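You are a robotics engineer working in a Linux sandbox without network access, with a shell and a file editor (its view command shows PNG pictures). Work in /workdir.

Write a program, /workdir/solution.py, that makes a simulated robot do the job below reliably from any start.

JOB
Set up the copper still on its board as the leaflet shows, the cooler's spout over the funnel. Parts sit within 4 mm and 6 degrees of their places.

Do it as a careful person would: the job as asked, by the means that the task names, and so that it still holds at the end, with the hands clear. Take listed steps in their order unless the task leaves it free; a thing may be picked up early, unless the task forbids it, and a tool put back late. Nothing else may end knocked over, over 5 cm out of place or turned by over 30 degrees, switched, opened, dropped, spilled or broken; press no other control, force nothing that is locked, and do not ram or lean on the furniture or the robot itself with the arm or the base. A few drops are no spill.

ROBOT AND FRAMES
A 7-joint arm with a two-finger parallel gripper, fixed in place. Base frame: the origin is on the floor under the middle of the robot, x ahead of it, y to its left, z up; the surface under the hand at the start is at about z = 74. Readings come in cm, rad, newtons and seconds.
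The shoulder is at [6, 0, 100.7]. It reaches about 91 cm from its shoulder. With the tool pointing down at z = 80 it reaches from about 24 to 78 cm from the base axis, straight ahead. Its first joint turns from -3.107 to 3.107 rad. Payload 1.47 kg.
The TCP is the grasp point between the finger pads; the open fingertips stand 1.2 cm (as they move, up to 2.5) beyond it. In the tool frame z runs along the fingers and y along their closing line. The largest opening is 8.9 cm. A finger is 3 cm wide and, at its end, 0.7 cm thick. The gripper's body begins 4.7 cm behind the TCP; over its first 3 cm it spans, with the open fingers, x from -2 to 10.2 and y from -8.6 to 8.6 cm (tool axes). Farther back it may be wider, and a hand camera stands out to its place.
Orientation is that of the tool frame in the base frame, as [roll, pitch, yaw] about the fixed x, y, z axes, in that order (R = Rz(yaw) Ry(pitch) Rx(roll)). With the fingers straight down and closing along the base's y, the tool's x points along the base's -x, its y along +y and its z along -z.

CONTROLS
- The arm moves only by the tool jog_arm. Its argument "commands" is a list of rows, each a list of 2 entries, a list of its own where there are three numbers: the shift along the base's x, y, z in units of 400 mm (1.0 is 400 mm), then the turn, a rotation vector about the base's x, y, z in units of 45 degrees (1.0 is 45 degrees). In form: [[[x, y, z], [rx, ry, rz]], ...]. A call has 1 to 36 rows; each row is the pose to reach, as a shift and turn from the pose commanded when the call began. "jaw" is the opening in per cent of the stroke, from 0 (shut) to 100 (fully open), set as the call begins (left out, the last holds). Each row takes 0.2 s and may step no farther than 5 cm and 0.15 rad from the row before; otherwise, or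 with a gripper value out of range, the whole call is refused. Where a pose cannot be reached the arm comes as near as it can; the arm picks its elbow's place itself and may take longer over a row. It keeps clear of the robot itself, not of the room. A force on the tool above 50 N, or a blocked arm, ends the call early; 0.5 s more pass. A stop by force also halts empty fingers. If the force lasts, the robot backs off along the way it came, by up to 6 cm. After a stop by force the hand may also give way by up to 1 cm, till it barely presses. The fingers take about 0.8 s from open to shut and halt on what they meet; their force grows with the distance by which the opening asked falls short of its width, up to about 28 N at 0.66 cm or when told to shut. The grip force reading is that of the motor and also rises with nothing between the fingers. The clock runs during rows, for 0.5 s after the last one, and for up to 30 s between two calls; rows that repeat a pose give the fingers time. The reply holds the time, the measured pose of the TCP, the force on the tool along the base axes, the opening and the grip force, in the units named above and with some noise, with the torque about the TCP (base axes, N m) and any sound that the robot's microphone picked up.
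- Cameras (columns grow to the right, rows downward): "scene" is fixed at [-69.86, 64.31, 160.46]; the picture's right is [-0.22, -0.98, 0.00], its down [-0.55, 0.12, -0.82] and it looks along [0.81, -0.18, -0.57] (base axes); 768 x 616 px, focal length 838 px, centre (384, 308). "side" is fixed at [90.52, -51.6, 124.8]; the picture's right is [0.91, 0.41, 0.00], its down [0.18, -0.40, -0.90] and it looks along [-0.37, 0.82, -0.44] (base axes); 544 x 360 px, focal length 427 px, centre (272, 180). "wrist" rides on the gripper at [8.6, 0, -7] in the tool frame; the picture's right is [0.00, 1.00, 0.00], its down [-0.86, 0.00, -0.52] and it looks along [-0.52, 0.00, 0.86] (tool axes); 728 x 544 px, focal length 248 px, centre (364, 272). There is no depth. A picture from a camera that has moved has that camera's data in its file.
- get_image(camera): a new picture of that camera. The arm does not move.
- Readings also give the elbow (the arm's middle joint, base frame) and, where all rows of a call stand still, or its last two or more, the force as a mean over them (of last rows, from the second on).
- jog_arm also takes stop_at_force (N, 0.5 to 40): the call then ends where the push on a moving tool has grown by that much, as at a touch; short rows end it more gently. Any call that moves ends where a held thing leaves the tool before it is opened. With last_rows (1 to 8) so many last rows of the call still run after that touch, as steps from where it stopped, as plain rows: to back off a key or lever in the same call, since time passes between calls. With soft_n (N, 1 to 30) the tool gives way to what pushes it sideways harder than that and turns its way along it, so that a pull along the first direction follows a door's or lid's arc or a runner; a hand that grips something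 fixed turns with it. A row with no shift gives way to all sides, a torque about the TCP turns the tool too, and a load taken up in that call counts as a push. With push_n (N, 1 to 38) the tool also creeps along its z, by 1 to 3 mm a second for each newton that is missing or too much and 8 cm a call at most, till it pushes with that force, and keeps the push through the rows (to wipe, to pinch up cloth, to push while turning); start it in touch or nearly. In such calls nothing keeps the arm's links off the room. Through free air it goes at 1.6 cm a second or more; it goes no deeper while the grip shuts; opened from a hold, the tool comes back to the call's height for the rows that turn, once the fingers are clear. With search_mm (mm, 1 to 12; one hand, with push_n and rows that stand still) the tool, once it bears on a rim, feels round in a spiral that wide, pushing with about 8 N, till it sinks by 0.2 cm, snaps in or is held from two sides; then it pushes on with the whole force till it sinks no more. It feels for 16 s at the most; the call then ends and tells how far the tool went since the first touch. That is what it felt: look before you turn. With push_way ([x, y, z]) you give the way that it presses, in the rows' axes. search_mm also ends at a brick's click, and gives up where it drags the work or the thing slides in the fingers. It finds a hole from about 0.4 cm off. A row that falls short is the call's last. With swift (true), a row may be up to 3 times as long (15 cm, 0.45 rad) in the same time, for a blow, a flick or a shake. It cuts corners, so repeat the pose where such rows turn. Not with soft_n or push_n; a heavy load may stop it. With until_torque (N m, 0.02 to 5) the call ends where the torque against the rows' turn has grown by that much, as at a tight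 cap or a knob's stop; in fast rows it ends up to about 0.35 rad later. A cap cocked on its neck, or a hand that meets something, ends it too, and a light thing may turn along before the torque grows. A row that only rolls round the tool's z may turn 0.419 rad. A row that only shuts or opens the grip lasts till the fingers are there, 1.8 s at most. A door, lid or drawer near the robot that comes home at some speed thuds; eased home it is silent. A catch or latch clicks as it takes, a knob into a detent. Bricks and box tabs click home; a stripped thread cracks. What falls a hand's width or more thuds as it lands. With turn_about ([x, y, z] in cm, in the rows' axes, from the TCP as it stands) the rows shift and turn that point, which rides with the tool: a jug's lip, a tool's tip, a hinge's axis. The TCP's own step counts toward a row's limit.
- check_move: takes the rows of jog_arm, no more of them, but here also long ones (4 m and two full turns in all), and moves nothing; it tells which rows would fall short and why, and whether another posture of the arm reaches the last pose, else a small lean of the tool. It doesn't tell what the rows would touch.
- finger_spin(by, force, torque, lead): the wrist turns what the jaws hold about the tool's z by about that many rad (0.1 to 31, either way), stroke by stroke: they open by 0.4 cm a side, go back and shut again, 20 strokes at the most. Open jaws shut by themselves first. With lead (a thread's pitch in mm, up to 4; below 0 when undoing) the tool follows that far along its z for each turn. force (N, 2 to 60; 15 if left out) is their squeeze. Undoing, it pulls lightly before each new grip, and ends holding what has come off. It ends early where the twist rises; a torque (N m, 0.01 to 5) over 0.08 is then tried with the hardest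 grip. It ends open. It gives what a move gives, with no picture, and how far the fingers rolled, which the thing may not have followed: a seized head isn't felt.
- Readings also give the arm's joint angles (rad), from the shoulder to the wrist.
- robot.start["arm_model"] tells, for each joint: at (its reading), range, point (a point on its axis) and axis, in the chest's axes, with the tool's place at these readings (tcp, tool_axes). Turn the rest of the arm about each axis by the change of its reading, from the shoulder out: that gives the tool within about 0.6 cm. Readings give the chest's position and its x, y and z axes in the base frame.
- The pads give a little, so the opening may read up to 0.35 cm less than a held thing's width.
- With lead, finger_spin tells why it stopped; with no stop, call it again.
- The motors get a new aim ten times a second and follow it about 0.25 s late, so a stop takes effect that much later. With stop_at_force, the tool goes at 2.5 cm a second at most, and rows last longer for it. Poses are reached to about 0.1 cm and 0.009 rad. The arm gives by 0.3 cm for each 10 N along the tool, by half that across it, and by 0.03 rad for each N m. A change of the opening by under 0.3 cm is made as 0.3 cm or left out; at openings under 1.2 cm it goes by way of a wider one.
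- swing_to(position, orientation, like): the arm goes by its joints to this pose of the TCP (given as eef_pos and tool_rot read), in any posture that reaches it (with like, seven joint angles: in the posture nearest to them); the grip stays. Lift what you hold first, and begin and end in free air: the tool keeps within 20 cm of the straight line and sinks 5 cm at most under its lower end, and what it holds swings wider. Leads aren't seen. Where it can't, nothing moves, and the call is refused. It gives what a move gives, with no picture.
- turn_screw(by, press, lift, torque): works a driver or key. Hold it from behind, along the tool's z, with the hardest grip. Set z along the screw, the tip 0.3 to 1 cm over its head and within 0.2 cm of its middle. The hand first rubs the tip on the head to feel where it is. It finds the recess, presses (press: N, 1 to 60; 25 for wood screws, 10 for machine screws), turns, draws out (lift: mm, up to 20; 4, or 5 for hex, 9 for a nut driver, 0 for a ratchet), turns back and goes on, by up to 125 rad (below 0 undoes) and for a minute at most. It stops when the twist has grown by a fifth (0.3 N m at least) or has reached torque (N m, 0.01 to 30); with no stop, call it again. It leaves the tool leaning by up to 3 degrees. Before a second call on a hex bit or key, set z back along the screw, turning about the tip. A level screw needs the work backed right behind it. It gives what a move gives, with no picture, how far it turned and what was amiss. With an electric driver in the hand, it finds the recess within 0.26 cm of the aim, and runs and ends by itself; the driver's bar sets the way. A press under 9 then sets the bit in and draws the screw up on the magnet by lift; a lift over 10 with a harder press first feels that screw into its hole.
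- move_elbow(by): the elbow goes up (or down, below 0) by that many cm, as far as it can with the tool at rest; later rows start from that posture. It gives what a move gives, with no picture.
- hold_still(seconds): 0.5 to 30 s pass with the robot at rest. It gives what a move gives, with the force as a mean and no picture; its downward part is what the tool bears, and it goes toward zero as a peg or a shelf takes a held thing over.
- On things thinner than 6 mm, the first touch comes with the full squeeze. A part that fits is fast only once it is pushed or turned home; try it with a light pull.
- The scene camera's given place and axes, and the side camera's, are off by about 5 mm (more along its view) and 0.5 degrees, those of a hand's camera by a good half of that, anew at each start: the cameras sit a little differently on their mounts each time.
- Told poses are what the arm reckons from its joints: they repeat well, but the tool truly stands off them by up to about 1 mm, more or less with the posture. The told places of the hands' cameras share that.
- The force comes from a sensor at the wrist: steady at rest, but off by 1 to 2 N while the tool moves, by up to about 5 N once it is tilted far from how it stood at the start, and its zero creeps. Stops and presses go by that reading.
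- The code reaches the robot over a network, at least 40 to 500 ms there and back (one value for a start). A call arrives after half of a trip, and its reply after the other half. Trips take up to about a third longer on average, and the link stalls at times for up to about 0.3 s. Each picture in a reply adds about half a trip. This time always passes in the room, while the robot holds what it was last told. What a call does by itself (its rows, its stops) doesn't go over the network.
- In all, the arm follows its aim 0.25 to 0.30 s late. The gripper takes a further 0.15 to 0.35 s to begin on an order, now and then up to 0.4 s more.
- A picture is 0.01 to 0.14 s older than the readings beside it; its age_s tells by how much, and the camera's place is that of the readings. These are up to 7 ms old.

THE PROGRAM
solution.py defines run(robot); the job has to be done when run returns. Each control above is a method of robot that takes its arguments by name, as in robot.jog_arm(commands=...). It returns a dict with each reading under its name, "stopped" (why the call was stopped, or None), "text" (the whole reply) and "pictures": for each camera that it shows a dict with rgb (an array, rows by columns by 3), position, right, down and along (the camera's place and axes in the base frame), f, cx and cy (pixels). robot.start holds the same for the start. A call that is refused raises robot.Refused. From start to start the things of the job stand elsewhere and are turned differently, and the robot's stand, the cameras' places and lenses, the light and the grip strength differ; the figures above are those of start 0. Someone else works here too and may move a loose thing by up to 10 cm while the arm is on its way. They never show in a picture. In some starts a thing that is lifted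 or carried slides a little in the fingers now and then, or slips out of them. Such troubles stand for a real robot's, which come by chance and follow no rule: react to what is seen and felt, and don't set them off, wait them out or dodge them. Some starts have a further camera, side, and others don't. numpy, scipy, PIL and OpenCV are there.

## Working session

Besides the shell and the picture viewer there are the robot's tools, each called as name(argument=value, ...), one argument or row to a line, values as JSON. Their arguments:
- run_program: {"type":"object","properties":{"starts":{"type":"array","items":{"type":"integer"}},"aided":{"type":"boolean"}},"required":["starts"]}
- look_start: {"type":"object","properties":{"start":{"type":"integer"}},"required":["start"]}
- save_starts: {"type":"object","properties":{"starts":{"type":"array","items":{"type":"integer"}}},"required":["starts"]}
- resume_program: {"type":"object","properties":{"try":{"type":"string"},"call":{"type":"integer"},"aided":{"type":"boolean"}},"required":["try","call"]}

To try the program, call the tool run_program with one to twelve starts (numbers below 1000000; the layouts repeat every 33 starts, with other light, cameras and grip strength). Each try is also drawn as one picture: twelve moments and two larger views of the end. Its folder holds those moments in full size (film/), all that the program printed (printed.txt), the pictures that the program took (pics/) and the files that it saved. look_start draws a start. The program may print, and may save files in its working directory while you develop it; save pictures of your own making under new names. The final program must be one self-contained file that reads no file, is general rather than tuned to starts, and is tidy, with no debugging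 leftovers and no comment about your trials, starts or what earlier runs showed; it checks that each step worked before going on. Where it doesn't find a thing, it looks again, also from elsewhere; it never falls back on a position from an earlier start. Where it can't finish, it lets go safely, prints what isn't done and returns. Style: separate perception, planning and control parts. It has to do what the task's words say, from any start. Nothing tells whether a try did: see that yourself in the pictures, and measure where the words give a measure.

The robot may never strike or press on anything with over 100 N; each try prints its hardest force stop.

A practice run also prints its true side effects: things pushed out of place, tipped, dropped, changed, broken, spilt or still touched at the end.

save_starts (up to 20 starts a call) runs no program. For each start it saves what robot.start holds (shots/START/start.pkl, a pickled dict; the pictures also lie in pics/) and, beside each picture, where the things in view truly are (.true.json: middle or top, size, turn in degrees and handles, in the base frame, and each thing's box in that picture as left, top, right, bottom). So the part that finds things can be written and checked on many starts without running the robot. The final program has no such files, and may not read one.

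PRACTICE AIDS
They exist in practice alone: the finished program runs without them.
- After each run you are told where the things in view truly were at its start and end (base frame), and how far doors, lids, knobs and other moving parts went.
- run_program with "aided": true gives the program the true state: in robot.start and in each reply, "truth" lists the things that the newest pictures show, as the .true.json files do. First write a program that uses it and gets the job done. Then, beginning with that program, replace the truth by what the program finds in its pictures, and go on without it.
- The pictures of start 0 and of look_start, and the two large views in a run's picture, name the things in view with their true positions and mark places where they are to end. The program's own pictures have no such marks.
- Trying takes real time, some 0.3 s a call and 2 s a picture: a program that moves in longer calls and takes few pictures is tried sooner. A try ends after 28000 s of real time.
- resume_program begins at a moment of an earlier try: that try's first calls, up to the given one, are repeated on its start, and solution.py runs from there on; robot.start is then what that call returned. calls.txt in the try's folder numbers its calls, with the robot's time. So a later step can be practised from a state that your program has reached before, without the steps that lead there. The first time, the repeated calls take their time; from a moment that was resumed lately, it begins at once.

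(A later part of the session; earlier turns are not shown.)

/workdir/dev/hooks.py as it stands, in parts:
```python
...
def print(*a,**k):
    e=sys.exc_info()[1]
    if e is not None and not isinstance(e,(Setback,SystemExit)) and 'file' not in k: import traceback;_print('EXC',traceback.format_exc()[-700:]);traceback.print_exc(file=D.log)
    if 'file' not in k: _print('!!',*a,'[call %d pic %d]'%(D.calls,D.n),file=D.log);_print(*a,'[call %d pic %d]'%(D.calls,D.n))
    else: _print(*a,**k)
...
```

run_program(
  starts=[1036,1037,1038,1039,1040,1041,1042,1043,1044,1045,1046,1047],
  aided=false,
)

```text
start 1036: the program ran to its end; ended at 537 s after 203 calls; force stops 0; side effects: none; picture: runs/040_start1036/film.png
truly, at the start (base frame, cm): still board middle [56.1, -24.7, 75.1], turned -93.0 degrees; spirit burner middle [41.8, -7.6, 76.1], turned -10.0 degrees; wick holder middle [31.8, -31.5, 75.7], turned -107.0 degrees; iron stand middle [61.0, 8.8, 77.9], turned 90.0 degrees; clay heat dish middle [37.0, 25.2, 75.0], turned -160.0 degrees; still pot middle [45.7, 7.2, 78.2], turned -81.0 degrees; herb column middle [29.5, -1.9, 76.9], turned -118.0 degrees; lavender basket middle [38.6, -24.0, 77.0], turned -106.0 degrees; onion helmet middle [41.1, -36.5, 77.7], turned 73.0 degrees; collecting flask middle [29.5, -40.4, 76.8], turned 54.0 degrees; enamel funnel middle [36.5, -15.2, 75.9], turned -12.0 degrees; cooler pedestal middle [63.5, -51.2, 78.6], turned 0.0 degrees; cooler bucket middle [41.2, -55.3, 78.3], turned -138.0 degrees; cooling coil middle [25.7, -55.7, 79.8], turned 175.0 degrees; swan neck pipe middle [42.2, -66.0, 80.1], turned 180.0 degrees; dial thermometer middle [31.4, -21.6, 75.7], turned 103.0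 degrees
truly, at the end (base frame, cm): still board middle [56.1, -24.7, 75.1], turned -93.0 degrees; spirit burner middle [56.9, -12.3, 77.7], turned -13.0 degrees; wick holder middle [57.0, -12.3, 80.1], turned -65.0 degrees; iron stand middle [56.9, -12.2, 79.5], turned 87.0 degrees; clay heat dish middle [56.9, -12.2, 83.8], turned -148.0 degrees; still pot middle [56.8, -12.3, 88.0], turned -115.0 degrees; herb column middle [56.8, -12.3, 93.9], turned -136.0 degrees; lavender basket middle [56.8, -12.3, 95.6], turned -94.0 degrees; onion helmet middle [56.8, -12.2, 99.3], turned 100.0 degrees; collecting flask middle [55.1, -40.4, 78.4], turned 82.0 degrees; enamel funnel middle [55.1, -40.4, 81.6], turned -10.0 degrees; cooler pedestal middle [55.7, -31.7, 80.2], turned 12.0 degrees; cooler bucket middle [55.5, -34.1, 88.5], turned -94.0 degrees; cooling coil middle [55.7, -31.8, 91.1], turned -144.0 degrees; swan neck pipe middle [56.3, -22.0, 101.4], turned -93.0 degrees; dial thermometer middle [56.8, -12.4, 106.5], turned 144.0 degrees
The still is set up.

start 1037: the program ran to its end; ended at 554 s after 219 calls; force stops 0; side effects: none; picture: runs/040_start1037/film.png
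truly, at the start (base frame, cm): still board middle [60.4, 30.1, 75.1], turned -42.0 degrees; spirit burner middle [19.0, 34.3, 76.1], turned 156.0 degrees; wick holder middle [36.2, 42.2, 75.7], turned 147.0 degrees; iron stand middle [41.3, 61.5, 77.9], turned -72.0 degrees; clay heat dish middle [26.4, 51.6, 75.0], turned -81.0 degrees; still pot middle [30.9, 27.8, 78.2], turned 58.0 degrees; herb column middle [47.7, 20.6, 76.9], turned -138.0 degrees; lavender basket middle [59.9, 12.4, 77.0], turned 36.0 degrees; onion helmet middle [51.1, 3.5, 77.7], turned 43.0 degrees; collecting flask middle [65.0, 5.1, 76.8], turned -111.0 degrees; enamel funnel middle [58.4, -5.2, 75.9], turned 55.0 degrees; cooler pedestal middle [83.1, 9.9, 78.6], turned -165.0 degrees; cooler bucket middle [76.0, -1.7, 78.3], turned -42.0 degrees; cooling coil middle [70.4, -10.8, 79.8], turned -49.0 degrees; swan neck pipe middle [83.6, -9.7, 80.1], turned -135.0 degrees; dial thermometer middle [40.1, 13.2, 76.1], turned -45.0 degrees
truly, at the end (base frame, cm): still board middle [60.4, 30.1, 75.1], turned -42.0 degrees; spirit burner middle [51.2, 38.6, 77.7], turned 144.0 degrees; wick holder middle [51.2, 38.7, 80.1], turned 135.0 degrees; iron stand middle [51.2, 38.6, 79.5], turned -42.0 degrees; clay heat dish middle [51.1, 38.6, 83.8], turned -167.0 degrees; still pot middle [51.2, 38.6, 88.0], turned 59.0 degrees; herb column middle [51.2, 38.5, 93.9], turned -120.0 degrees; lavender basket middle [51.2, 38.5, 95.6], turned 69.0 degrees; onion helmet middle [51.2, 38.5, 99.3], turned 91.0 degrees; collecting flask middle [72.1, 19.6, 78.4], turned -93.0 degrees; enamel funnel middle [72.1, 19.5, 81.6], turned 29.0 degrees; cooler pedestal middle [65.6, 25.5, 80.2],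 turned -148.0 degrees; cooler bucket middle [67.4, 23.9, 88.5], turned -42.0 degrees; cooling coil middle [65.8, 25.5, 91.1], turned -16.0 degrees; swan neck pipe middle [58.6, 32.0, 101.4], turned -41.0 degrees; dial thermometer middle [51.3, 38.4, 106.5], turned -27.0 degrees
Setback: the burner is not where it was.
The still is set up.

start 1038: the program ran to its end; ended at 616 s after 245 calls; force stops 0; side effects: none; picture: runs/040_start1038/film.png
truly, at the start (base frame, cm): still board middle [59.0, -17.9, 75.1], turned -94.0 degrees; spirit burner middle [42.1, -6.7, 76.1], turned -25.0 degrees; wick holder middle [34.0, 17.8, 75.7], turned 159.0 degrees; iron stand middle [70.0, 16.1, 77.9], turned 176.0 degrees; clay heat dish middle [49.4, 29.3, 75.0], turned -8.0 degrees; still pot middle [38.4, 6.6, 78.2], turned -87.0 degrees; herb column middle [44.9, -15.2, 76.9], turned 174.0 degrees; lavender basket middle [42.7, -23.8, 77.0], turned -83.0 degrees; onion helmet middle [43.5, -34.8, 77.7], turned -94.0 degrees; collecting flask middle [31.5, -28.6, 76.8], turned 62.0 degrees; enamel funnel middle [32.7, -19.0, 76.3], turned -90.0 degrees; cooler pedestal middle [58.2, -45.3, 78.6], turned 161.0 degrees; cooler bucket middle [44.0, -48.4, 78.3], turned -108.0 degrees; cooling coil middle [30.6, -45.9, 79.8], turned 128.0 degrees; swan neck pipe middle [47.2, -61.0, 80.1], turned 180.0 degrees; dial thermometer middle [50.8, 9.9, 75.7], turned -88.0 degrees
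truly, at the end (base frame, cm): still board middle [59.0, -17.9, 75.1], turned -94.0 degrees; spirit burner middle [60.1, -5.5, 77.7], turned -26.0 degrees; wick holder middle [60.1, -5.5, 80.1], turned 79.0 degrees; iron stand middle [60.1, -5.4, 79.5], turned 176.0 degrees; clay heat dish middle [60.0, -5.3, 83.8], turned -58.0 degrees; still pot middle [60.0, -5.4, 88.0], turned -106.0 degrees; herb column middle [60.0, -5.4, 93.9], turned -175.0 degrees; lavender basket middle [60.0, -5.4, 95.6], turned -53.0 degrees; onion helmet middle [60.0, -5.4, 99.3], turned -53.0 degrees; collecting flask middle [57.8, -33.6, 78.4], turned 72.0 degrees; enamel funnel middle [57.8, -33.6, 81.6], turned -34.0 degrees; cooler pedestal middle [58.5, -24.9, 80.2], turned 172.0 degrees; cooler bucket middle [58.4, -27.2, 88.5], turned -94.0 degrees; cooling coil middle [58.6, -24.8, 91.1], turned 174.0 degrees; swan neck pipe middle [59.3, -15.2, 101.4], turned -94.0 degrees; dial thermometer middle [60.0, -5.4, 106.5], turned -167.0 degrees
Setback: the burner is not where it was.
Setback: the arm did not get through (stopped in row 6: the held thing left the tool; the commanded pose is now the measured one).
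The still is set up.

start 1039: the program ran to its end; ended at 539 s after 199 calls; force stops 0; side effects: none; picture: runs/040_start1039/film.png
truly, at the start (base frame, cm): still board middle [55.3, 38.3, 75.1], turned -53.0 degrees; spirit burner middle [49.7, 3.0, 76.1], turned -134.0 degrees; wick holder middle [43.1, 18.6, 75.7], turned -32.0 degrees; iron stand middle [35.0, 63.4, 77.9], turned 56.0 degrees; clay heat dish middle [18.5, 68.6, 75.0], turned 128.0 degrees; still pot middle [21.7, 48.2, 78.2], turned -42.0 degrees; herb column middle [29.5, 39.3, 76.9], turned 30.0 degrees; lavender basket middle [48.4, 23.8, 77.0], turned -57.0 degrees; onion helmet middle [54.1, 14.7, 77.7], turned -53.0 degrees; collecting flask middle [76.0, 23.3, 76.8], turned -133.0 degrees; enamel funnel middle [26.2, 21.6, 75.9], turned 139.0 degrees; cooler pedestal middle [86.4, 15.5, 78.6], turned 77.0 degrees; cooler bucket middle [66.3, 5.9, 78.3], turned -28.0 degrees; cooling coil middle [61.9, -6.7, 79.8], turned -44.0 degrees; swan neck pipe middle [76.5, -2.7, 80.1], turned -135.0 degrees; dial thermometer middle [38.6, 30.3, 75.7], turned -132.0 degrees
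truly, at the end (base frame, cm): still board middle [55.3, 38.3, 75.1], turned -53.0 degrees; spirit burner middle [47.8, 48.4, 77.7], turned -52.0 degrees; wick holder middle [47.8, 48.4, 80.1], turned -10.0 degrees; iron stand middle [47.7, 48.3, 79.5], turned 37.0 degrees; clay heat dish middle [47.8, 48.3, 83.8], turned 105.0 degrees; still pot middle [47.8, 48.3, 88.0], turned -65.0 degrees; herb column middle [47.8, 48.3, 93.9], turned 23.0 degrees; lavender basket middle [47.8, 48.2, 95.6], turned -34.0 degrees; onion helmet middle [47.8, 48.3, 99.3], turned -16.0 degrees; collecting flask middle [64.9, 25.7, 78.4], turned -126.0 degrees; enamel funnel middle [65.0, 25.8, 81.6], turned 116.0 degrees; cooler pedestal middle [59.5, 32.8, 80.2], turned 99.0 degrees; cooler bucket middle [60.9, 31.0, 88.5], turned -53.0 degrees; cooling coil middle [59.5, 32.8, 91.1], turned -7.0 degrees; swan neck pipe middle [53.7, 40.5, 101.4], turned -53.0 degrees; dial thermometer middle [47.8, 48.3, 106.5], turned -139.0 degrees
The still is set up.

start 1040: the program ran to its end; ended at 1012 s after 312 calls; force stops 0; side effects: none; picture: runs/040_start1040/film.png
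truly, at the start (base frame, cm): still board middle [53.2, -20.9, 75.1], turned -93.0 degrees; spirit burner middle [35.3, -6.4, 76.1], turned -106.0 degrees; wick holder middle [35.3, -20.4, 75.7], turned -62.0 degrees; iron stand middle [61.6, 11.2, 77.9], turned -142.0 degrees; clay heat dish middle [42.7, 29.3, 75.0], turned -126.0 degrees; still pot middle [39.2, 10.7, 78.2], turned -12.0 degrees; herb column middle [37.0, -14.2, 76.9], turned -95.0 degrees; lavender basket middle [39.1, -27.2, 77.0], turned -88.0 degrees; onion helmet middle [37.6, -37.1, 77.7], turned 101.0 degrees; collecting flask middle [28.0, -39.0, 76.8], turned -94.0 degrees; enamel funnel middle [25.9, -2.9, 75.4], turned -176.0 degrees; cooler pedestal middle [57.3, -49.3, 78.6], turned -37.0 degrees; cooler bucket middle [39.6, -51.8, 78.3], turned 173.0 degrees; cooling coil middle [42.5, -74.1, 79.8], turned 41.0 degrees; swan neck pipe middle [42.2, -61.0, 80.1], turned 180.0 degrees; dial thermometer middle [29.0, -27.0, 75.7], turned -89.0 degrees
truly, at the end (base frame, cm): still board middle [53.2, -20.9, 75.1], turned -93.0 degrees; spirit burner middle [54.0, -8.4, 77.7], turned -48.0 degrees; wick holder middle [54.0, -8.5, 80.1], turned -171.0 degrees; iron stand middle [54.0, -8.5, 79.5], turned 176.0 degrees; clay heat dish middle [53.9, -8.5, 83.8], turned -159.0 degrees; still pot middle [54.0, -8.4, 88.0], turned -31.0 degrees; herb column middle [54.0, -8.4, 93.9], turned -113.0 degrees; lavender basket middle [53.9, -8.4, 95.6], turned -46.0 degrees; onion helmet middle [54.0, -8.4, 99.3], turned 143.0 degrees; collecting flask middle [52.3, -36.6, 78.4], turned -67.0 degrees; enamel funnel middle [52.3, -36.7, 81.6], turned 6.0 degrees; cooler pedestal middle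 [52.9, -27.9, 80.2], turned -25.0 degrees; cooler bucket middle [52.7, -30.3, 88.5], turned -93.0 degrees; cooling coil middle [52.8, -27.9, 91.1], turned 68.0 degrees; swan neck pipe middle [53.4, -18.1, 101.4], turned -93.0 degrees; dial thermometer middle [53.9, -8.3, 106.5], turned -108.0 degrees
Setback: the arm did not get through (stopped in row 5: the held thing left the tool; the commanded pose is now the measured one).
The still is set up.

start 1041: the program ran to its end; ended at 762 s after 269 calls; force stops 0; side effects: none; picture: runs/040_start1041/film.png
truly, at the start (base frame, cm): still board middle [55.1, -32.1, 75.1], turned -94.0 degrees; spirit burner middle [39.7, -17.1, 76.1], turned 1.0 degrees; wick holder middle [49.8, 1.9, 75.7], turned -72.0 degrees; iron stand middle [68.0, -1.5, 77.9], turned -92.0 degrees; clay heat dish middle [55.3, 18.4, 75.0], turned -168.0 degrees; still pot middle [37.4, -4.3, 78.2], turned -86.0 degrees; herb column middle [39.9, -24.6, 76.9], turned -88.0 degrees; lavender basket middle [33.3, -63.2, 77.0], turned 102.0 degrees; onion helmet middle [39.9, -46.3, 77.7], turned -97.0 degrees; collecting flask middle [30.4, -45.0, 76.8], turned -114.0 degrees; enamel funnel middle [41.2, -35.0, 75.9], turned -173.0 degrees; cooler pedestal middle [58.2, -59.3, 78.6], turned 155.0 degrees; cooler bucket middle [45.3, -61.1, 78.3], turned -88.0 degrees; cooling coil middle [30.3, -72.8, 79.8], turned 112.0 degrees; swan neck pipe middle [47.2, -76.0, 80.1], turned 180.0 degrees; dial thermometer middle [32.7, -29.0, 76.1], turned -90.0 degrees
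truly, at the end (base frame, cm): still board middle [55.1, -32.1, 75.1], turned -94.0 degrees; spirit burner middle [55.9, -19.6, 77.7], turned 78.0 degrees; wick holder middle [55.9, -19.6, 80.1], turned 116.0 degrees; iron stand middle [55.9, -19.6, 79.5], turned 175.0 degrees; clay heat dish middle [55.9, -19.6, 83.8], turned 144.0 degrees; still pot middle [56.0, -19.6, 88.0], turned -90.0 degrees; herb column middle [56.0, -19.6, 93.9], turned -76.0 degrees; lavender basket middle [55.9, -19.6, 95.6], turned 143.0 degrees; onion helmet middle [56.0, -19.5, 99.3], turned -56.0 degrees; collecting flask middle [54.0, -47.7, 78.4], turned -102.0 degrees; enamel funnel middle [54.0, -47.7, 81.6], turned -176.0 degrees; cooler pedestal middle [54.7, -39.0, 80.2], turned 166.0 degrees; cooler bucket middle [54.5, -41.4, 88.5], turned -94.0 degrees; cooling coil middle [54.7, -39.0, 91.1], turned 153.0 degrees; swan neck pipe middle [55.4, -29.4, 101.4], turned -94.0 degrees; dial thermometer middle [56.0, -19.6, 106.5], turned -109.0 degrees
Setback: the fingers missed the wick.
Setback: the arm did not get through (stopped in row 11: the held thing left the tool; the commanded pose is now the measured one).
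The still is set up.

start 1042: the program ran to its end; ended at 618 s after 198 calls; force stops 0; side effects: none; picture: runs/040_start1042/film.png
truly, at the start (base frame, cm): still board middle [55.9, 30.3, 75.1], turned -52.0 degrees; spirit burner middle [26.3, 49.9, 76.1], turned -32.0 degrees; wick holder middle [28.4, 21.1, 75.7], turned 127.0 degrees; iron stand middle [43.0, 57.4, 77.9], turned 42.0 degrees; clay heat dish middle [25.9, 69.5, 75.0], turned -139.0 degrees; still pot middle [26.1, 32.8, 78.2], turned -39.0 degrees; herb column middle [43.4, 22.3, 76.9], turned -44.0 degrees; lavender basket middle [48.8, 13.5, 77.0], turned -45.0 degrees; onion helmet middle [55.3, 9.0, 77.7], turned -48.0 degrees; collecting flask middle [45.1, 6.1, 76.8], turned 78.0 degrees; enamel funnel middle [35.9, 24.9, 75.9], turned -51.0 degrees; cooler pedestal middle [86.1, 11.3, 78.6], turned -52.0 degrees; cooler bucket middle [73.6, 3.3, 78.3], turned -19.0 degrees; cooling coil middle [64.6, -9.3, 79.8], turned 8.0 degrees; swan neck pipe middle [80.1, -6.2, 80.1], turned -135.0 degrees; dial thermometer middle [59.8, -1.5, 75.7], turned 107.0 degrees
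truly, at the end (base frame, cm): still board middle [55.9, 30.3, 75.1], turned -52.0 degrees; spirit burner middle [48.2, 40.2, 77.7], turned -68.0 degrees; wick holder middle [48.2, 40.3, 80.1], turned 166.0 degrees; iron stand middle [48.1, 40.2, 79.5], turned 38.0 degrees; clay heat dish middle [48.0, 40.2, 83.8], turned -131.0 degrees; still pot middle [48.2, 40.3, 88.0], turned -61.0 degrees; herb column middle [48.2, 40.2, 93.9], turned -35.0 degrees; lavender basket middle [48.1, 40.2, 95.6], turned -21.0 degrees; onion helmet middle [48.2, 40.2, 99.3], turned -24.0 degrees; collecting flask middle [65.5, 18.0, 78.4], turned 86.0 degrees; enamel funnel middle [65.5, 18.1, 81.6], turned -73.0 degrees; cooler pedestal middle [60.2, 24.8, 80.2], turned -43.0 degrees; cooler bucket middle [61.6, 23.1, 88.5], turned -52.0 degrees; cooling coil middle [60.3, 24.9, 91.1], turned 46.0 degrees; swan neck pipe middle [54.2, 32.5, 101.4], turned -51.0 degrees; dial thermometer middle [48.1, 40.1, 106.5], turned -155.0 degrees
The still is set up.

start 1043: the program ran to its end; ended at 567 s after 203 calls; force stops 0; side effects: none; picture: runs/040_start1043/film.png
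truly, at the start (base frame, cm): still board middle [59.2, 34.1, 75.1], turned -46.0 degrees; spirit burner middle [33.9, 26.9, 76.1], turned -51.0 degrees; wick holder middle [39.2, 21.4, 75.7], turned -172.0 degrees; iron stand middle [34.4, 60.8, 77.9], turned -149.0 degrees; clay heat dish middle [13.0, 47.9, 75.0], turned -19.0 degrees; still pot middle [23.2, 33.1, 78.2], turned -144.0 degrees; herb column middle [46.7, 28.0, 76.9], turned -31.0 degrees; lavender basket middle [54.3, 20.8, 77.0], turned -25.0 degrees; onion helmet middle [58.8, 10.9, 77.7], turned -53.0 degrees; collecting flask middle [54.2, 1.6, 76.8], turned 160.0 degrees; enamel funnel middle [39.2, 9.2, 75.9], turned -127.0 degrees; cooler pedestal middle [88.6, 12.5, 78.6], turned -68.0 degrees; cooler bucket middle [72.5, 5.5, 78.3], turned -35.0 degrees; cooling coil middle [62.4, -9.8, 79.8], turned 129.0 degrees; swan neck pipe middle [80.1, -6.2, 80.1], turned -135.0 degrees; dial thermometer middle [42.8, 16.7, 75.7], turned 129.0 degrees
truly, at the end (base frame, cm): still board middle [59.2, 34.1, 75.1], turned -46.0 degrees; spirit burner middle [50.6, 43.2, 77.7], turned -65.0 degrees; wick holder middle [50.6, 43.2, 80.1], turned -174.0 degrees; iron stand middle [50.6, 43.2, 79.5], turned -136.0 degrees; clay heat dish middle [50.6, 43.3, 83.8], turned 26.0 degrees; still pot middle [50.6, 43.3, 88.0], turned -160.0 degrees; herb column middle [50.5, 43.3, 93.9], turned -17.0 degrees; lavender basket middle [50.5, 43.4, 95.6], turned -10.0 degrees; onion helmet middle [50.5, 43.4, 99.3], turned -24.0 degrees; collecting flask middle [70.1, 22.9, 78.4], turned 174.0 degrees; enamel funnel middle [70.2, 22.8, 81.6], turned -173.0 degrees; cooler pedestal middle [64.1, 29.2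, 80.2], turned -53.0 degrees; cooler bucket middle [65.7, 27.5, 88.5], turned -46.0 degrees; cooling coil middle [64.2, 29.3, 91.1], turned 173.0 degrees; swan neck pipe middle [57.4, 36.4, 101.4], turned -46.0 degrees; dial thermometer middle [50.6, 43.4, 106.5], turned 173.0 degrees
The still is set up.

start 1044: the program ran to its end; ended at 663 s after 249 calls; force stops 0; side effects: none; picture: runs/040_start1044/film.png
truly, at the start (base frame, cm): still board middle [56.4, -13.2, 75.1], turned -85.0 degrees; spirit burner middle [42.7, 11.1, 76.1], turned -83.0 degrees; wick holder middle [27.9, 24.1, 75.7], turned 87.0 degrees; iron stand middle [67.2, 23.7, 77.9], turned 53.0 degrees; clay heat dish middle [38.8, 25.5, 75.0], turned 35.0 degrees; still pot middle [31.1, 7.5, 78.2], turned -14.0 degrees; herb column middle [35.8, -6.1, 76.9], turned -83.0 degrees; lavender basket middle [25.4, -22.6, 77.0], turned 27.0 degrees; onion helmet middle [35.7, -27.4, 77.7], turned 54.0 degrees; collecting flask middle [34.0, -16.5, 76.8], turned 117.0 degrees; enamel funnel middle [42.8, -44.9, 75.9], turned 71.0 degrees; cooler pedestal middle [63.5, -48.6, 78.6], turned -21.0 degrees; cooler bucket middle [41.7, -66.1, 78.3], turned -153.0 degrees; cooling coil middle [31.8, -43.1, 79.8], turned -55.0 degrees; swan neck pipe middle [42.2, -56.0, 80.1], turned 180.0 degrees; dial thermometer middle [42.5, -16.7, 75.7], turned 144.0 degrees
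truly, at the end (base frame, cm): still board middle [56.4, -13.2, 75.1], turned -85.0 degrees; spirit burner middle [55.4, -0.7, 77.7], turned -93.0 degrees; wick holder middle [55.5, -0.7, 80.1], turned 68.0 degrees; iron stand middle [55.3, -0.6, 79.5], turned 95.0 degrees; clay heat dish middle [55.3, -0.6, 83.8], turned -50.0 degrees; still pot middle [55.4, -0.7, 88.0], turned -28.0 degrees; herb column middle [55.4, -0.8, 93.9], turned -63.0 degrees; lavender basket middle [55.3, -0.9, 95.6], turned 78.0 degrees; onion helmet middle [55.5, -0.8, 99.3], turned 105.0 degrees; collecting flask middle [57.8, -28.8, 78.4], turned 121.0 degrees; enamel funnel middle [57.8, -28.9, 81.6], turned 77.0 degrees; cooler pedestal middle [57.1, -20.1, 80.2], turned -1.0 degrees; cooler bucket middle [57.3, -22.4, 88.5], turned -85.0 degrees; cooling coil middle [57.2, -20.1, 91.1], turned -20.0 degrees; swan neck pipe middle [56.3, -10.4, 101.4], turned -85.0 degrees; dial thermometer middle [55.6, -0.8, 106.5], turned 149.0 degrees
Setback: the arm did not get through (stopped in row 6: the held thing left the tool; the commanded pose is now the measured one).
The still is set up.

start 1045: the program ran to its end; ended at 564 s after 217 calls; force stops 0; side effects: none; picture: runs/040_start1045/film.png
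truly, at the start (base frame, cm): still board middle [60.5, 33.6, 75.1], turned -45.0 degrees; spirit burner middle [35.2, 65.3, 76.1], turned -25.0 degrees; wick holder middle [36.9, 46.2, 75.7], turned 43.0 degrees; iron stand middle [55.9, 64.1, 77.9], turned 138.0 degrees; clay heat dish middle [16.7, 59.6, 75.0], turned -123.0 degrees; still pot middle [28.2, 39.4, 78.2], turned 65.0 degrees; herb column middle [44.4, 27.8, 76.9], turned -41.0 degrees; lavender basket middle [53.8, 23.0, 77.0], turned 53.0 degrees; onion helmet middle [61.6, 12.6, 77.7], turned -22.0 degrees; collecting flask middle [57.8, 0.8, 76.8], turned -76.0 degrees; enamel funnel middle [49.9, 9.6, 75.9], turned 10.0 degrees; cooler pedestal middle [84.4, 12.9, 78.6], turned -110.0 degrees; cooler bucket middle [74.3, 6.3, 78.3], turned -45.0 degrees; cooling coil middle [68.3, -3.4, 79.8], turned -55.0 degrees; swan neck pipe middle [83.6, -2.7, 80.1], turned -135.0 degrees; dial thermometer middle [37.3, 17.7, 75.7], turned -4.0 degrees
truly, at the end (base frame, cm): still board middle [60.5, 33.6, 75.1], turned -45.0 degrees; spirit burner middle [51.7, 42.5, 77.7], turned -40.0 degrees; wick holder middle [51.7, 42.6, 80.1], turned 29.0 degrees; iron stand middle [51.6, 42.5, 79.5], turned 135.0 degrees; clay heat dish middle [51.7, 42.4, 83.8], turned -123.0 degrees; still pot middle [51.7, 42.4, 88.0], turned 50.0 degrees; herb column middle [51.7, 42.4, 93.9], turned -11.0 degrees; lavender basket middle [51.6, 42.4, 95.6], turned 68.0 degrees; onion helmet middle [51.7, 42.4, 99.3], turned 2.0 degrees; collecting flask middle [71.6, 22.4, 78.4], turned -76.0 degrees; enamel funnel middle [71.7, 22.5, 81.6], turned 7.0 degrees; cooler pedestal middle [65.5, 28.7, 80.2], turned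 -110.0 degrees; cooler bucket middle [67.1, 27.1, 88.5], turned -45.0 degrees; cooling coil middle [65.4, 28.7, 91.1], turned -25.0 degrees; swan neck pipe middle [58.5, 35.5, 101.4], turned -44.0 degrees; dial thermometer middle [51.6, 42.4, 106.5], turned -33.0 degrees
Setback: the arm did not get through (stopped in row 5: the held thing left the tool; the commanded pose is now the measured one).
The still is set up.

start 1046: the program ran to its end; ended at 560 s after 203 calls; force stops 0; side effects: none; picture: runs/040_start1046/film.png
truly, at the start (base frame, cm): still board middle [61.9, -8.9, 75.1], turned -12.0 degrees; spirit burner middle [35.7, -13.6, 76.1], turned -12.0 degrees; wick holder middle [24.9, 16.3, 75.7], turned -51.0 degrees; iron stand middle [56.5, 14.7, 77.9], turned 143.0 degrees; clay heat dish middle [35.6, 23.7, 75.0], turned -5.0 degrees; still pot middle [32.3, 7.2, 78.2], turned -90.0 degrees; herb column middle [30.7, -31.6, 76.9], turned 74.0 degrees; lavender basket middle [58.7, -29.0, 77.0], turned 124.0 degrees; onion helmet middle [42.9, -29.5, 77.7], turned 116.0 degrees; collecting flask middle [33.6, -23.1, 76.8], turned 90.0 degrees; enamel funnel middle [29.4, -5.2, 75.9], turned 73.0 degrees; cooler pedestal middle [57.7, -41.4, 78.6], turned 54.0 degrees; cooler bucket middle [40.8, -43.0, 78.3], turned -89.0 degrees; cooling coil middle [30.1, -53.1, 79.8], turned 164.0 degrees; swan neck pipe middle [42.2, -61.0, 80.1], turned 180.0 degrees; dial thermometer middle [26.3, -23.7, 75.7], turned -66.0 degrees
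truly, at the end (base frame, cm): still board middle [61.9, -8.9, 75.1], turned -12.0 degrees; spirit burner middle [49.8, -6.2, 77.7], turned 6.0 degrees; wick holder middle [49.9, -6.2, 80.1], turned -168.0 degrees; iron stand middle [49.8, -6.1, 79.5], turned 168.0 degrees; clay heat dish middle [49.8, -6.1, 83.8], turned -31.0 degrees; still pot middle [49.8, -6.2, 88.0], turned -113.0 degrees; herb column middle [49.8, -6.2, 93.9], turned 108.0 degrees; lavender basket middle [49.8, -6.2, 95.6], turned 143.0 degrees; onion helmet middle [49.9, -6.2, 99.3], turned 151.0 degrees; collecting flask middle [77.3, -12.2, 78.4], turned 123.0 degrees; enamel funnel middle [77.4, -12.2, 81.6], turned -14.0 degrees; cooler pedestal middle [68.8, -10.4, 80.2], turned 87.0 degrees; cooler bucket middle [71.1, -10.8, 88.5], turned -12.0 degrees; cooling coil middle [68.9, -10.3, 91.1], turned -148.0 degrees; swan neck pipe middle [59.4, -8.3, 101.4], turned -12.0 degrees; dial thermometer middle [49.8, -6.3, 106.5], turned 11.0 degrees
The still is set up.

start 1047: the program ran to its end; ended at 658 s after 216 calls; force stops 0; side effects: none; picture: runs/040_start1047/film.png
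truly, at the start (base frame, cm): still board middle [57.3, -14.2, 75.1], turned -92.0 degrees; spirit burner middle [41.8, 1.8, 76.1], turned -67.0 degrees; wick holder middle [32.3, -0.3, 75.7], turned -73.0 degrees; iron stand middle [71.1, 16.6, 77.9], turned -142.0 degrees; clay heat dish middle [51.6, 31.5, 75.0], turned -177.0 degrees; still pot middle [35.8, 14.6, 78.2], turned -71.0 degrees; herb column middle [43.5, -11.3, 76.9], turned 53.0 degrees; lavender basket middle [31.7, -40.6, 77.0], turned -65.0 degrees; onion helmet middle [31.6, -29.9, 77.7], turned 104.0 degrees; collecting flask middle [42.9, -24.5, 76.8], turned -15.0 degrees; enamel funnel middle [32.8, -19.7, 75.4], turned -138.0 degrees; cooler pedestal middle [62.3, -43.9, 78.6], turned -49.0 degrees; cooler bucket middle [45.4, -43.9, 78.3], turned -158.0 degrees; cooling coil middle [39.7, -64.5, 79.8], turned 70.0 degrees; swan neck pipe middle [47.2, -56.0, 80.1], turned 180.0 degrees; dial thermometer middle [50.0, 10.6, 75.7], turned 108.0 degrees
truly, at the end (base frame, cm): still board middle [57.3, -14.2, 75.1], turned -92.0 degrees; spirit burner middle [57.7, -1.7, 77.7], turned -69.0 degrees; wick holder middle [57.8, -1.7, 80.1], turned 15.0 degrees; iron stand middle [57.7, -1.8, 79.5], turned 178.0 degrees; clay heat dish middle [57.7, -1.8, 83.8], turned 151.0 degrees; still pot middle [57.8, -1.7, 88.0], turned -103.0 degrees; herb column middle [57.8, -1.7, 93.9], turned 66.0 degrees; lavender basket middle [57.7, -1.8, 95.6], turned -7.0 degrees; onion helmet middle [57.8, -1.7, 99.3], turned 147.0 degrees; collecting flask middle [56.9, -29.9, 78.4], turned -17.0 degrees; enamel funnel middle [56.9, -30.0, 81.6], turned -53.0 degrees; cooler pedestal middle [57.2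, -21.3, 80.2], turned -36.0 degrees; cooler bucket middle [57.2, -23.6, 88.5], turned -92.0 degrees; cooling coil middle [57.3, -21.1, 91.1], turned 114.0 degrees; swan neck pipe middle [57.6, -11.4, 101.4], turned -91.0 degrees; dial thermometer middle [57.8, -1.7, 106.5], turned 31.0 degrees
The still is set up.
```

```bash
cd /workdir && cat > dev/meas.py <<'E'
import numpy as np
N='burner wick stand dish pot column basket helmet flask funnel pedestal bucket coil pipe thermo'.split()
A=[-12.5]*8+[15.7,15.7,7,9.3,7,-2.75,-12.5]
def report(D):
  for s,((x,y,t),txt,yb,yp) in D.items():
    P=np.array([list(map(float,p.split(','))) for p in txt.split()])
    def errs(t): return np.linalg.norm(P-([x,y]+np.outer(A,[np.cos(np.radians(t)),np.sin(np.radians(t))])),axis=1)
    e=errs(t); print(s,'worst %.1f mm (%s)'%(10*e.max(),N[e.argmax()]),'| board yaw unrounded: %.1f mm'%(10*min(errs(t+d).max() for d in np.linspace(-.5,.5,21))),'| bucket/pipe turn off',yb-t,yp-t)
def ends(run,starts,path):
    from PIL import Image, ImageDraw
    import glob
    ims=[]
    for s in starts:
        im=Image.open(sorted(glob.glob(f'/workdir/runs/{run}_start{s}/film/*'))[11]).convert('RGB')
        im=im.resize((400,int(400*im.height/im.width))); ImageDraw.Draw(im).text((4,4),str(s),fill=(255,255,0)); ims.append(im)
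    W,H=ims[0].size; o=Image.new('RGB',(4*W,3*H))
    for i,im in enumerate(ims): o.paste(im,((i%4)*W,(i//4)*H))
    o.save(path)
E
cd dev && python3 - <<'E'
from meas import *
report({
1036:((56.1,-24.7,-93),'56.9,-12.3 57.0,-12.3 56.9,-12.2 56.9,-12.2 56.8,-12.3 56.8,-12.3 56.8,-12.3 56.8,-12.2 55.1,-40.4 55.1,-40.4 55.7,-31.7 55.5,-34.1 55.7,-31.8 56.3,-22.0 56.8,-12.4',-94,-93),
1037:((60.4,30.1,-42),'51.2,38.6 51.2,38.7 51.2,38.6 51.1,38.6 51.2,38.6 51.2,38.5 51.2,38.5 51.2,38.5 72.1,19.6 72.1,19.5 65.6,25.5 67.4,23.9 65.8,25.5 58.6,32.0 51.3,38.4',-42,-41),
1038:((59.0,-17.9,-94),'60.1,-5.5 60.1,-5.5 60.1,-5.4 60.0,-5.3 60.0,-5.4 60.0,-5.4 60.0,-5.4 60.0,-5.4 57.8,-33.6 57.8,-33.6 58.5,-24.9 58.4,-27.2 58.6,-24.8 59.3,-15.2 60.0,-5.4',-94,-94),
1039:((55.3,38.3,-53),'47.8,48.4 47.8,48.4 47.7,48.3 47.8,48.3 47.8,48.3 47.8,48.3 47.8,48.2 47.8,48.3 64.9,25.7 65.0,25.8 59.5,32.8 60.9,31.0 59.5,32.8 53.7,40.5 47.8,48.3',-53,-53),
1040:((53.2,-20.9,-93),'54.0,-8.4 54.0,-8.5 54.0,-8.5 53.9,-8.5 54.0,-8.4 54.0,-8.4 53.9,-8.4 54.0,-8.4 52.3,-36.6 52.3,-36.7 52.9,-27.9 52.7,-30.3 52.8,-27.9 53.4,-18.1 53.9,-8.3',-93,-93),
1041:((55.1,-32.1,-94),'55.9,-19.6 55.9,-19.6 55.9,-19.6 55.9,-19.6 56.0,-19.6 56.0,-19.6 55.9,-19.6 56.0,-19.5 54.0,-47.7 54.0,-47.7 54.7,-39.0 54.5,-41.4 54.7,-39.0 55.4,-29.4 56.0,-19.6',-94,-94),
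1042:((55.9,30.3,-52),'48.2,40.2 48.2,40.3 48.1,40.2 48.0,40.2 48.2,40.3 48.2,40.2 48.1,40.2 48.2,40.2 65.5,18.0 65.5,18.1 60.2,24.8 61.6,23.1 60.3,24.9 54.2,32.5 48.1,40.1',-52,-51),
1043:((59.2,34.1,-46),'50.6,43.2 50.6,43.2 50.6,43.2 50.6,43.3 50.6,43.3 50.5,43.3 50.5,43.4 50.5,43.4 70.1,22.9 70.2,22.8 64.1,29.2 65.7,27.5 64.2,29.3 57.4,36.4 50.6,43.4',-46,-46),
1044:((56.4,-13.2,-85),'55.4,-0.7 55.5,-0.7 55.3,-0.6 55.3,-0.6 55.4,-0.7 55.4,-0.8 55.3,-0.9 55.5,-0.8 57.8,-28.8 57.8,-28.9 57.1,-20.1 57.3,-22.4 57.2,-20.1 56.3,-10.4 55.6,-0.8',-85,-85),
1045:((60.5,33.6,-45),'51.7,42.5 51.7,42.6 51.6,42.5 51.7,42.4 51.7,42.4 51.7,42.4 51.6,42.4 51.7,42.4 71.6,22.4 71.7,22.5 65.5,28.7 67.1,27.1 65.4,28.7 58.5,35.5 51.6,42.4',-45,-44),
1046:((61.9,-8.9,-12),'49.8,-6.2 49.9,-6.2 49.8,-6.1 49.8,-6.1 49.8,-6.2 49.8,-6.2 49.8,-6.2 49.9,-6.2 77.3,-12.2 77.4,-12.2 68.8,-10.4 71.1,-10.8 68.9,-10.3 59.4,-8.3 49.8,-6.3',-12,-12),
1047:((57.3,-14.2,-92),'57.7,-1.7 57.8,-1.7 57.7,-1.8 57.7,-1.8 57.8,-1.7 57.8,-1.7 57.7,-1.8 57.8,-1.7 56.9,-29.9 56.9,-30.0 57.2,-21.3 57.2,-23.6 57.3,-21.1 57.6,-11.4 57.8,-1.7',-92,-91)})
ends('040',range(1036,1048),'/tmp/ends.png')
E
```

```text
1036 worst 2.6 mm (wick) | board yaw unrounded: 1.8 mm | bucket/pipe turn off -1 0
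1037 worst 2.5 mm (wick) | board yaw unrounded: 2.4 mm | bucket/pipe turn off 0 1
1038 worst 2.4 mm (burner) | board yaw unrounded: 1.6 mm | bucket/pipe turn off 0 0
1039 worst 2.5 mm (funnel) | board yaw unrounded: 1.8 mm | bucket/pipe turn off 0 0
1040 worst 1.7 mm (wick) | board yaw unrounded: 1.3 mm | bucket/pipe turn off 0 0
1041 worst 1.3 mm (helmet) | board yaw unrounded: 1.3 mm | bucket/pipe turn off 0 0
1042 worst 2.1 mm (dish) | board yaw unrounded: 1.9 mm | bucket/pipe turn off 0 1
1043 worst 3.4 mm (pipe) | board yaw unrounded: 3.2 mm | bucket/pipe turn off 0 0
1044 worst 2.9 mm (thermo) | board yaw unrounded: 2.4 mm | bucket/pipe turn off 0 0
1045 worst 1.7 mm (wick) | board yaw unrounded: 1.4 mm | bucket/pipe turn off 0 1
1046 worst 2.5 mm (wick) | board yaw unrounded: 2.0 mm | bucket/pipe turn off 0 0
1047 worst 2.6 mm (coil) | board yaw unrounded: 2.3 mm | bucket/pipe turn off 0 1
```

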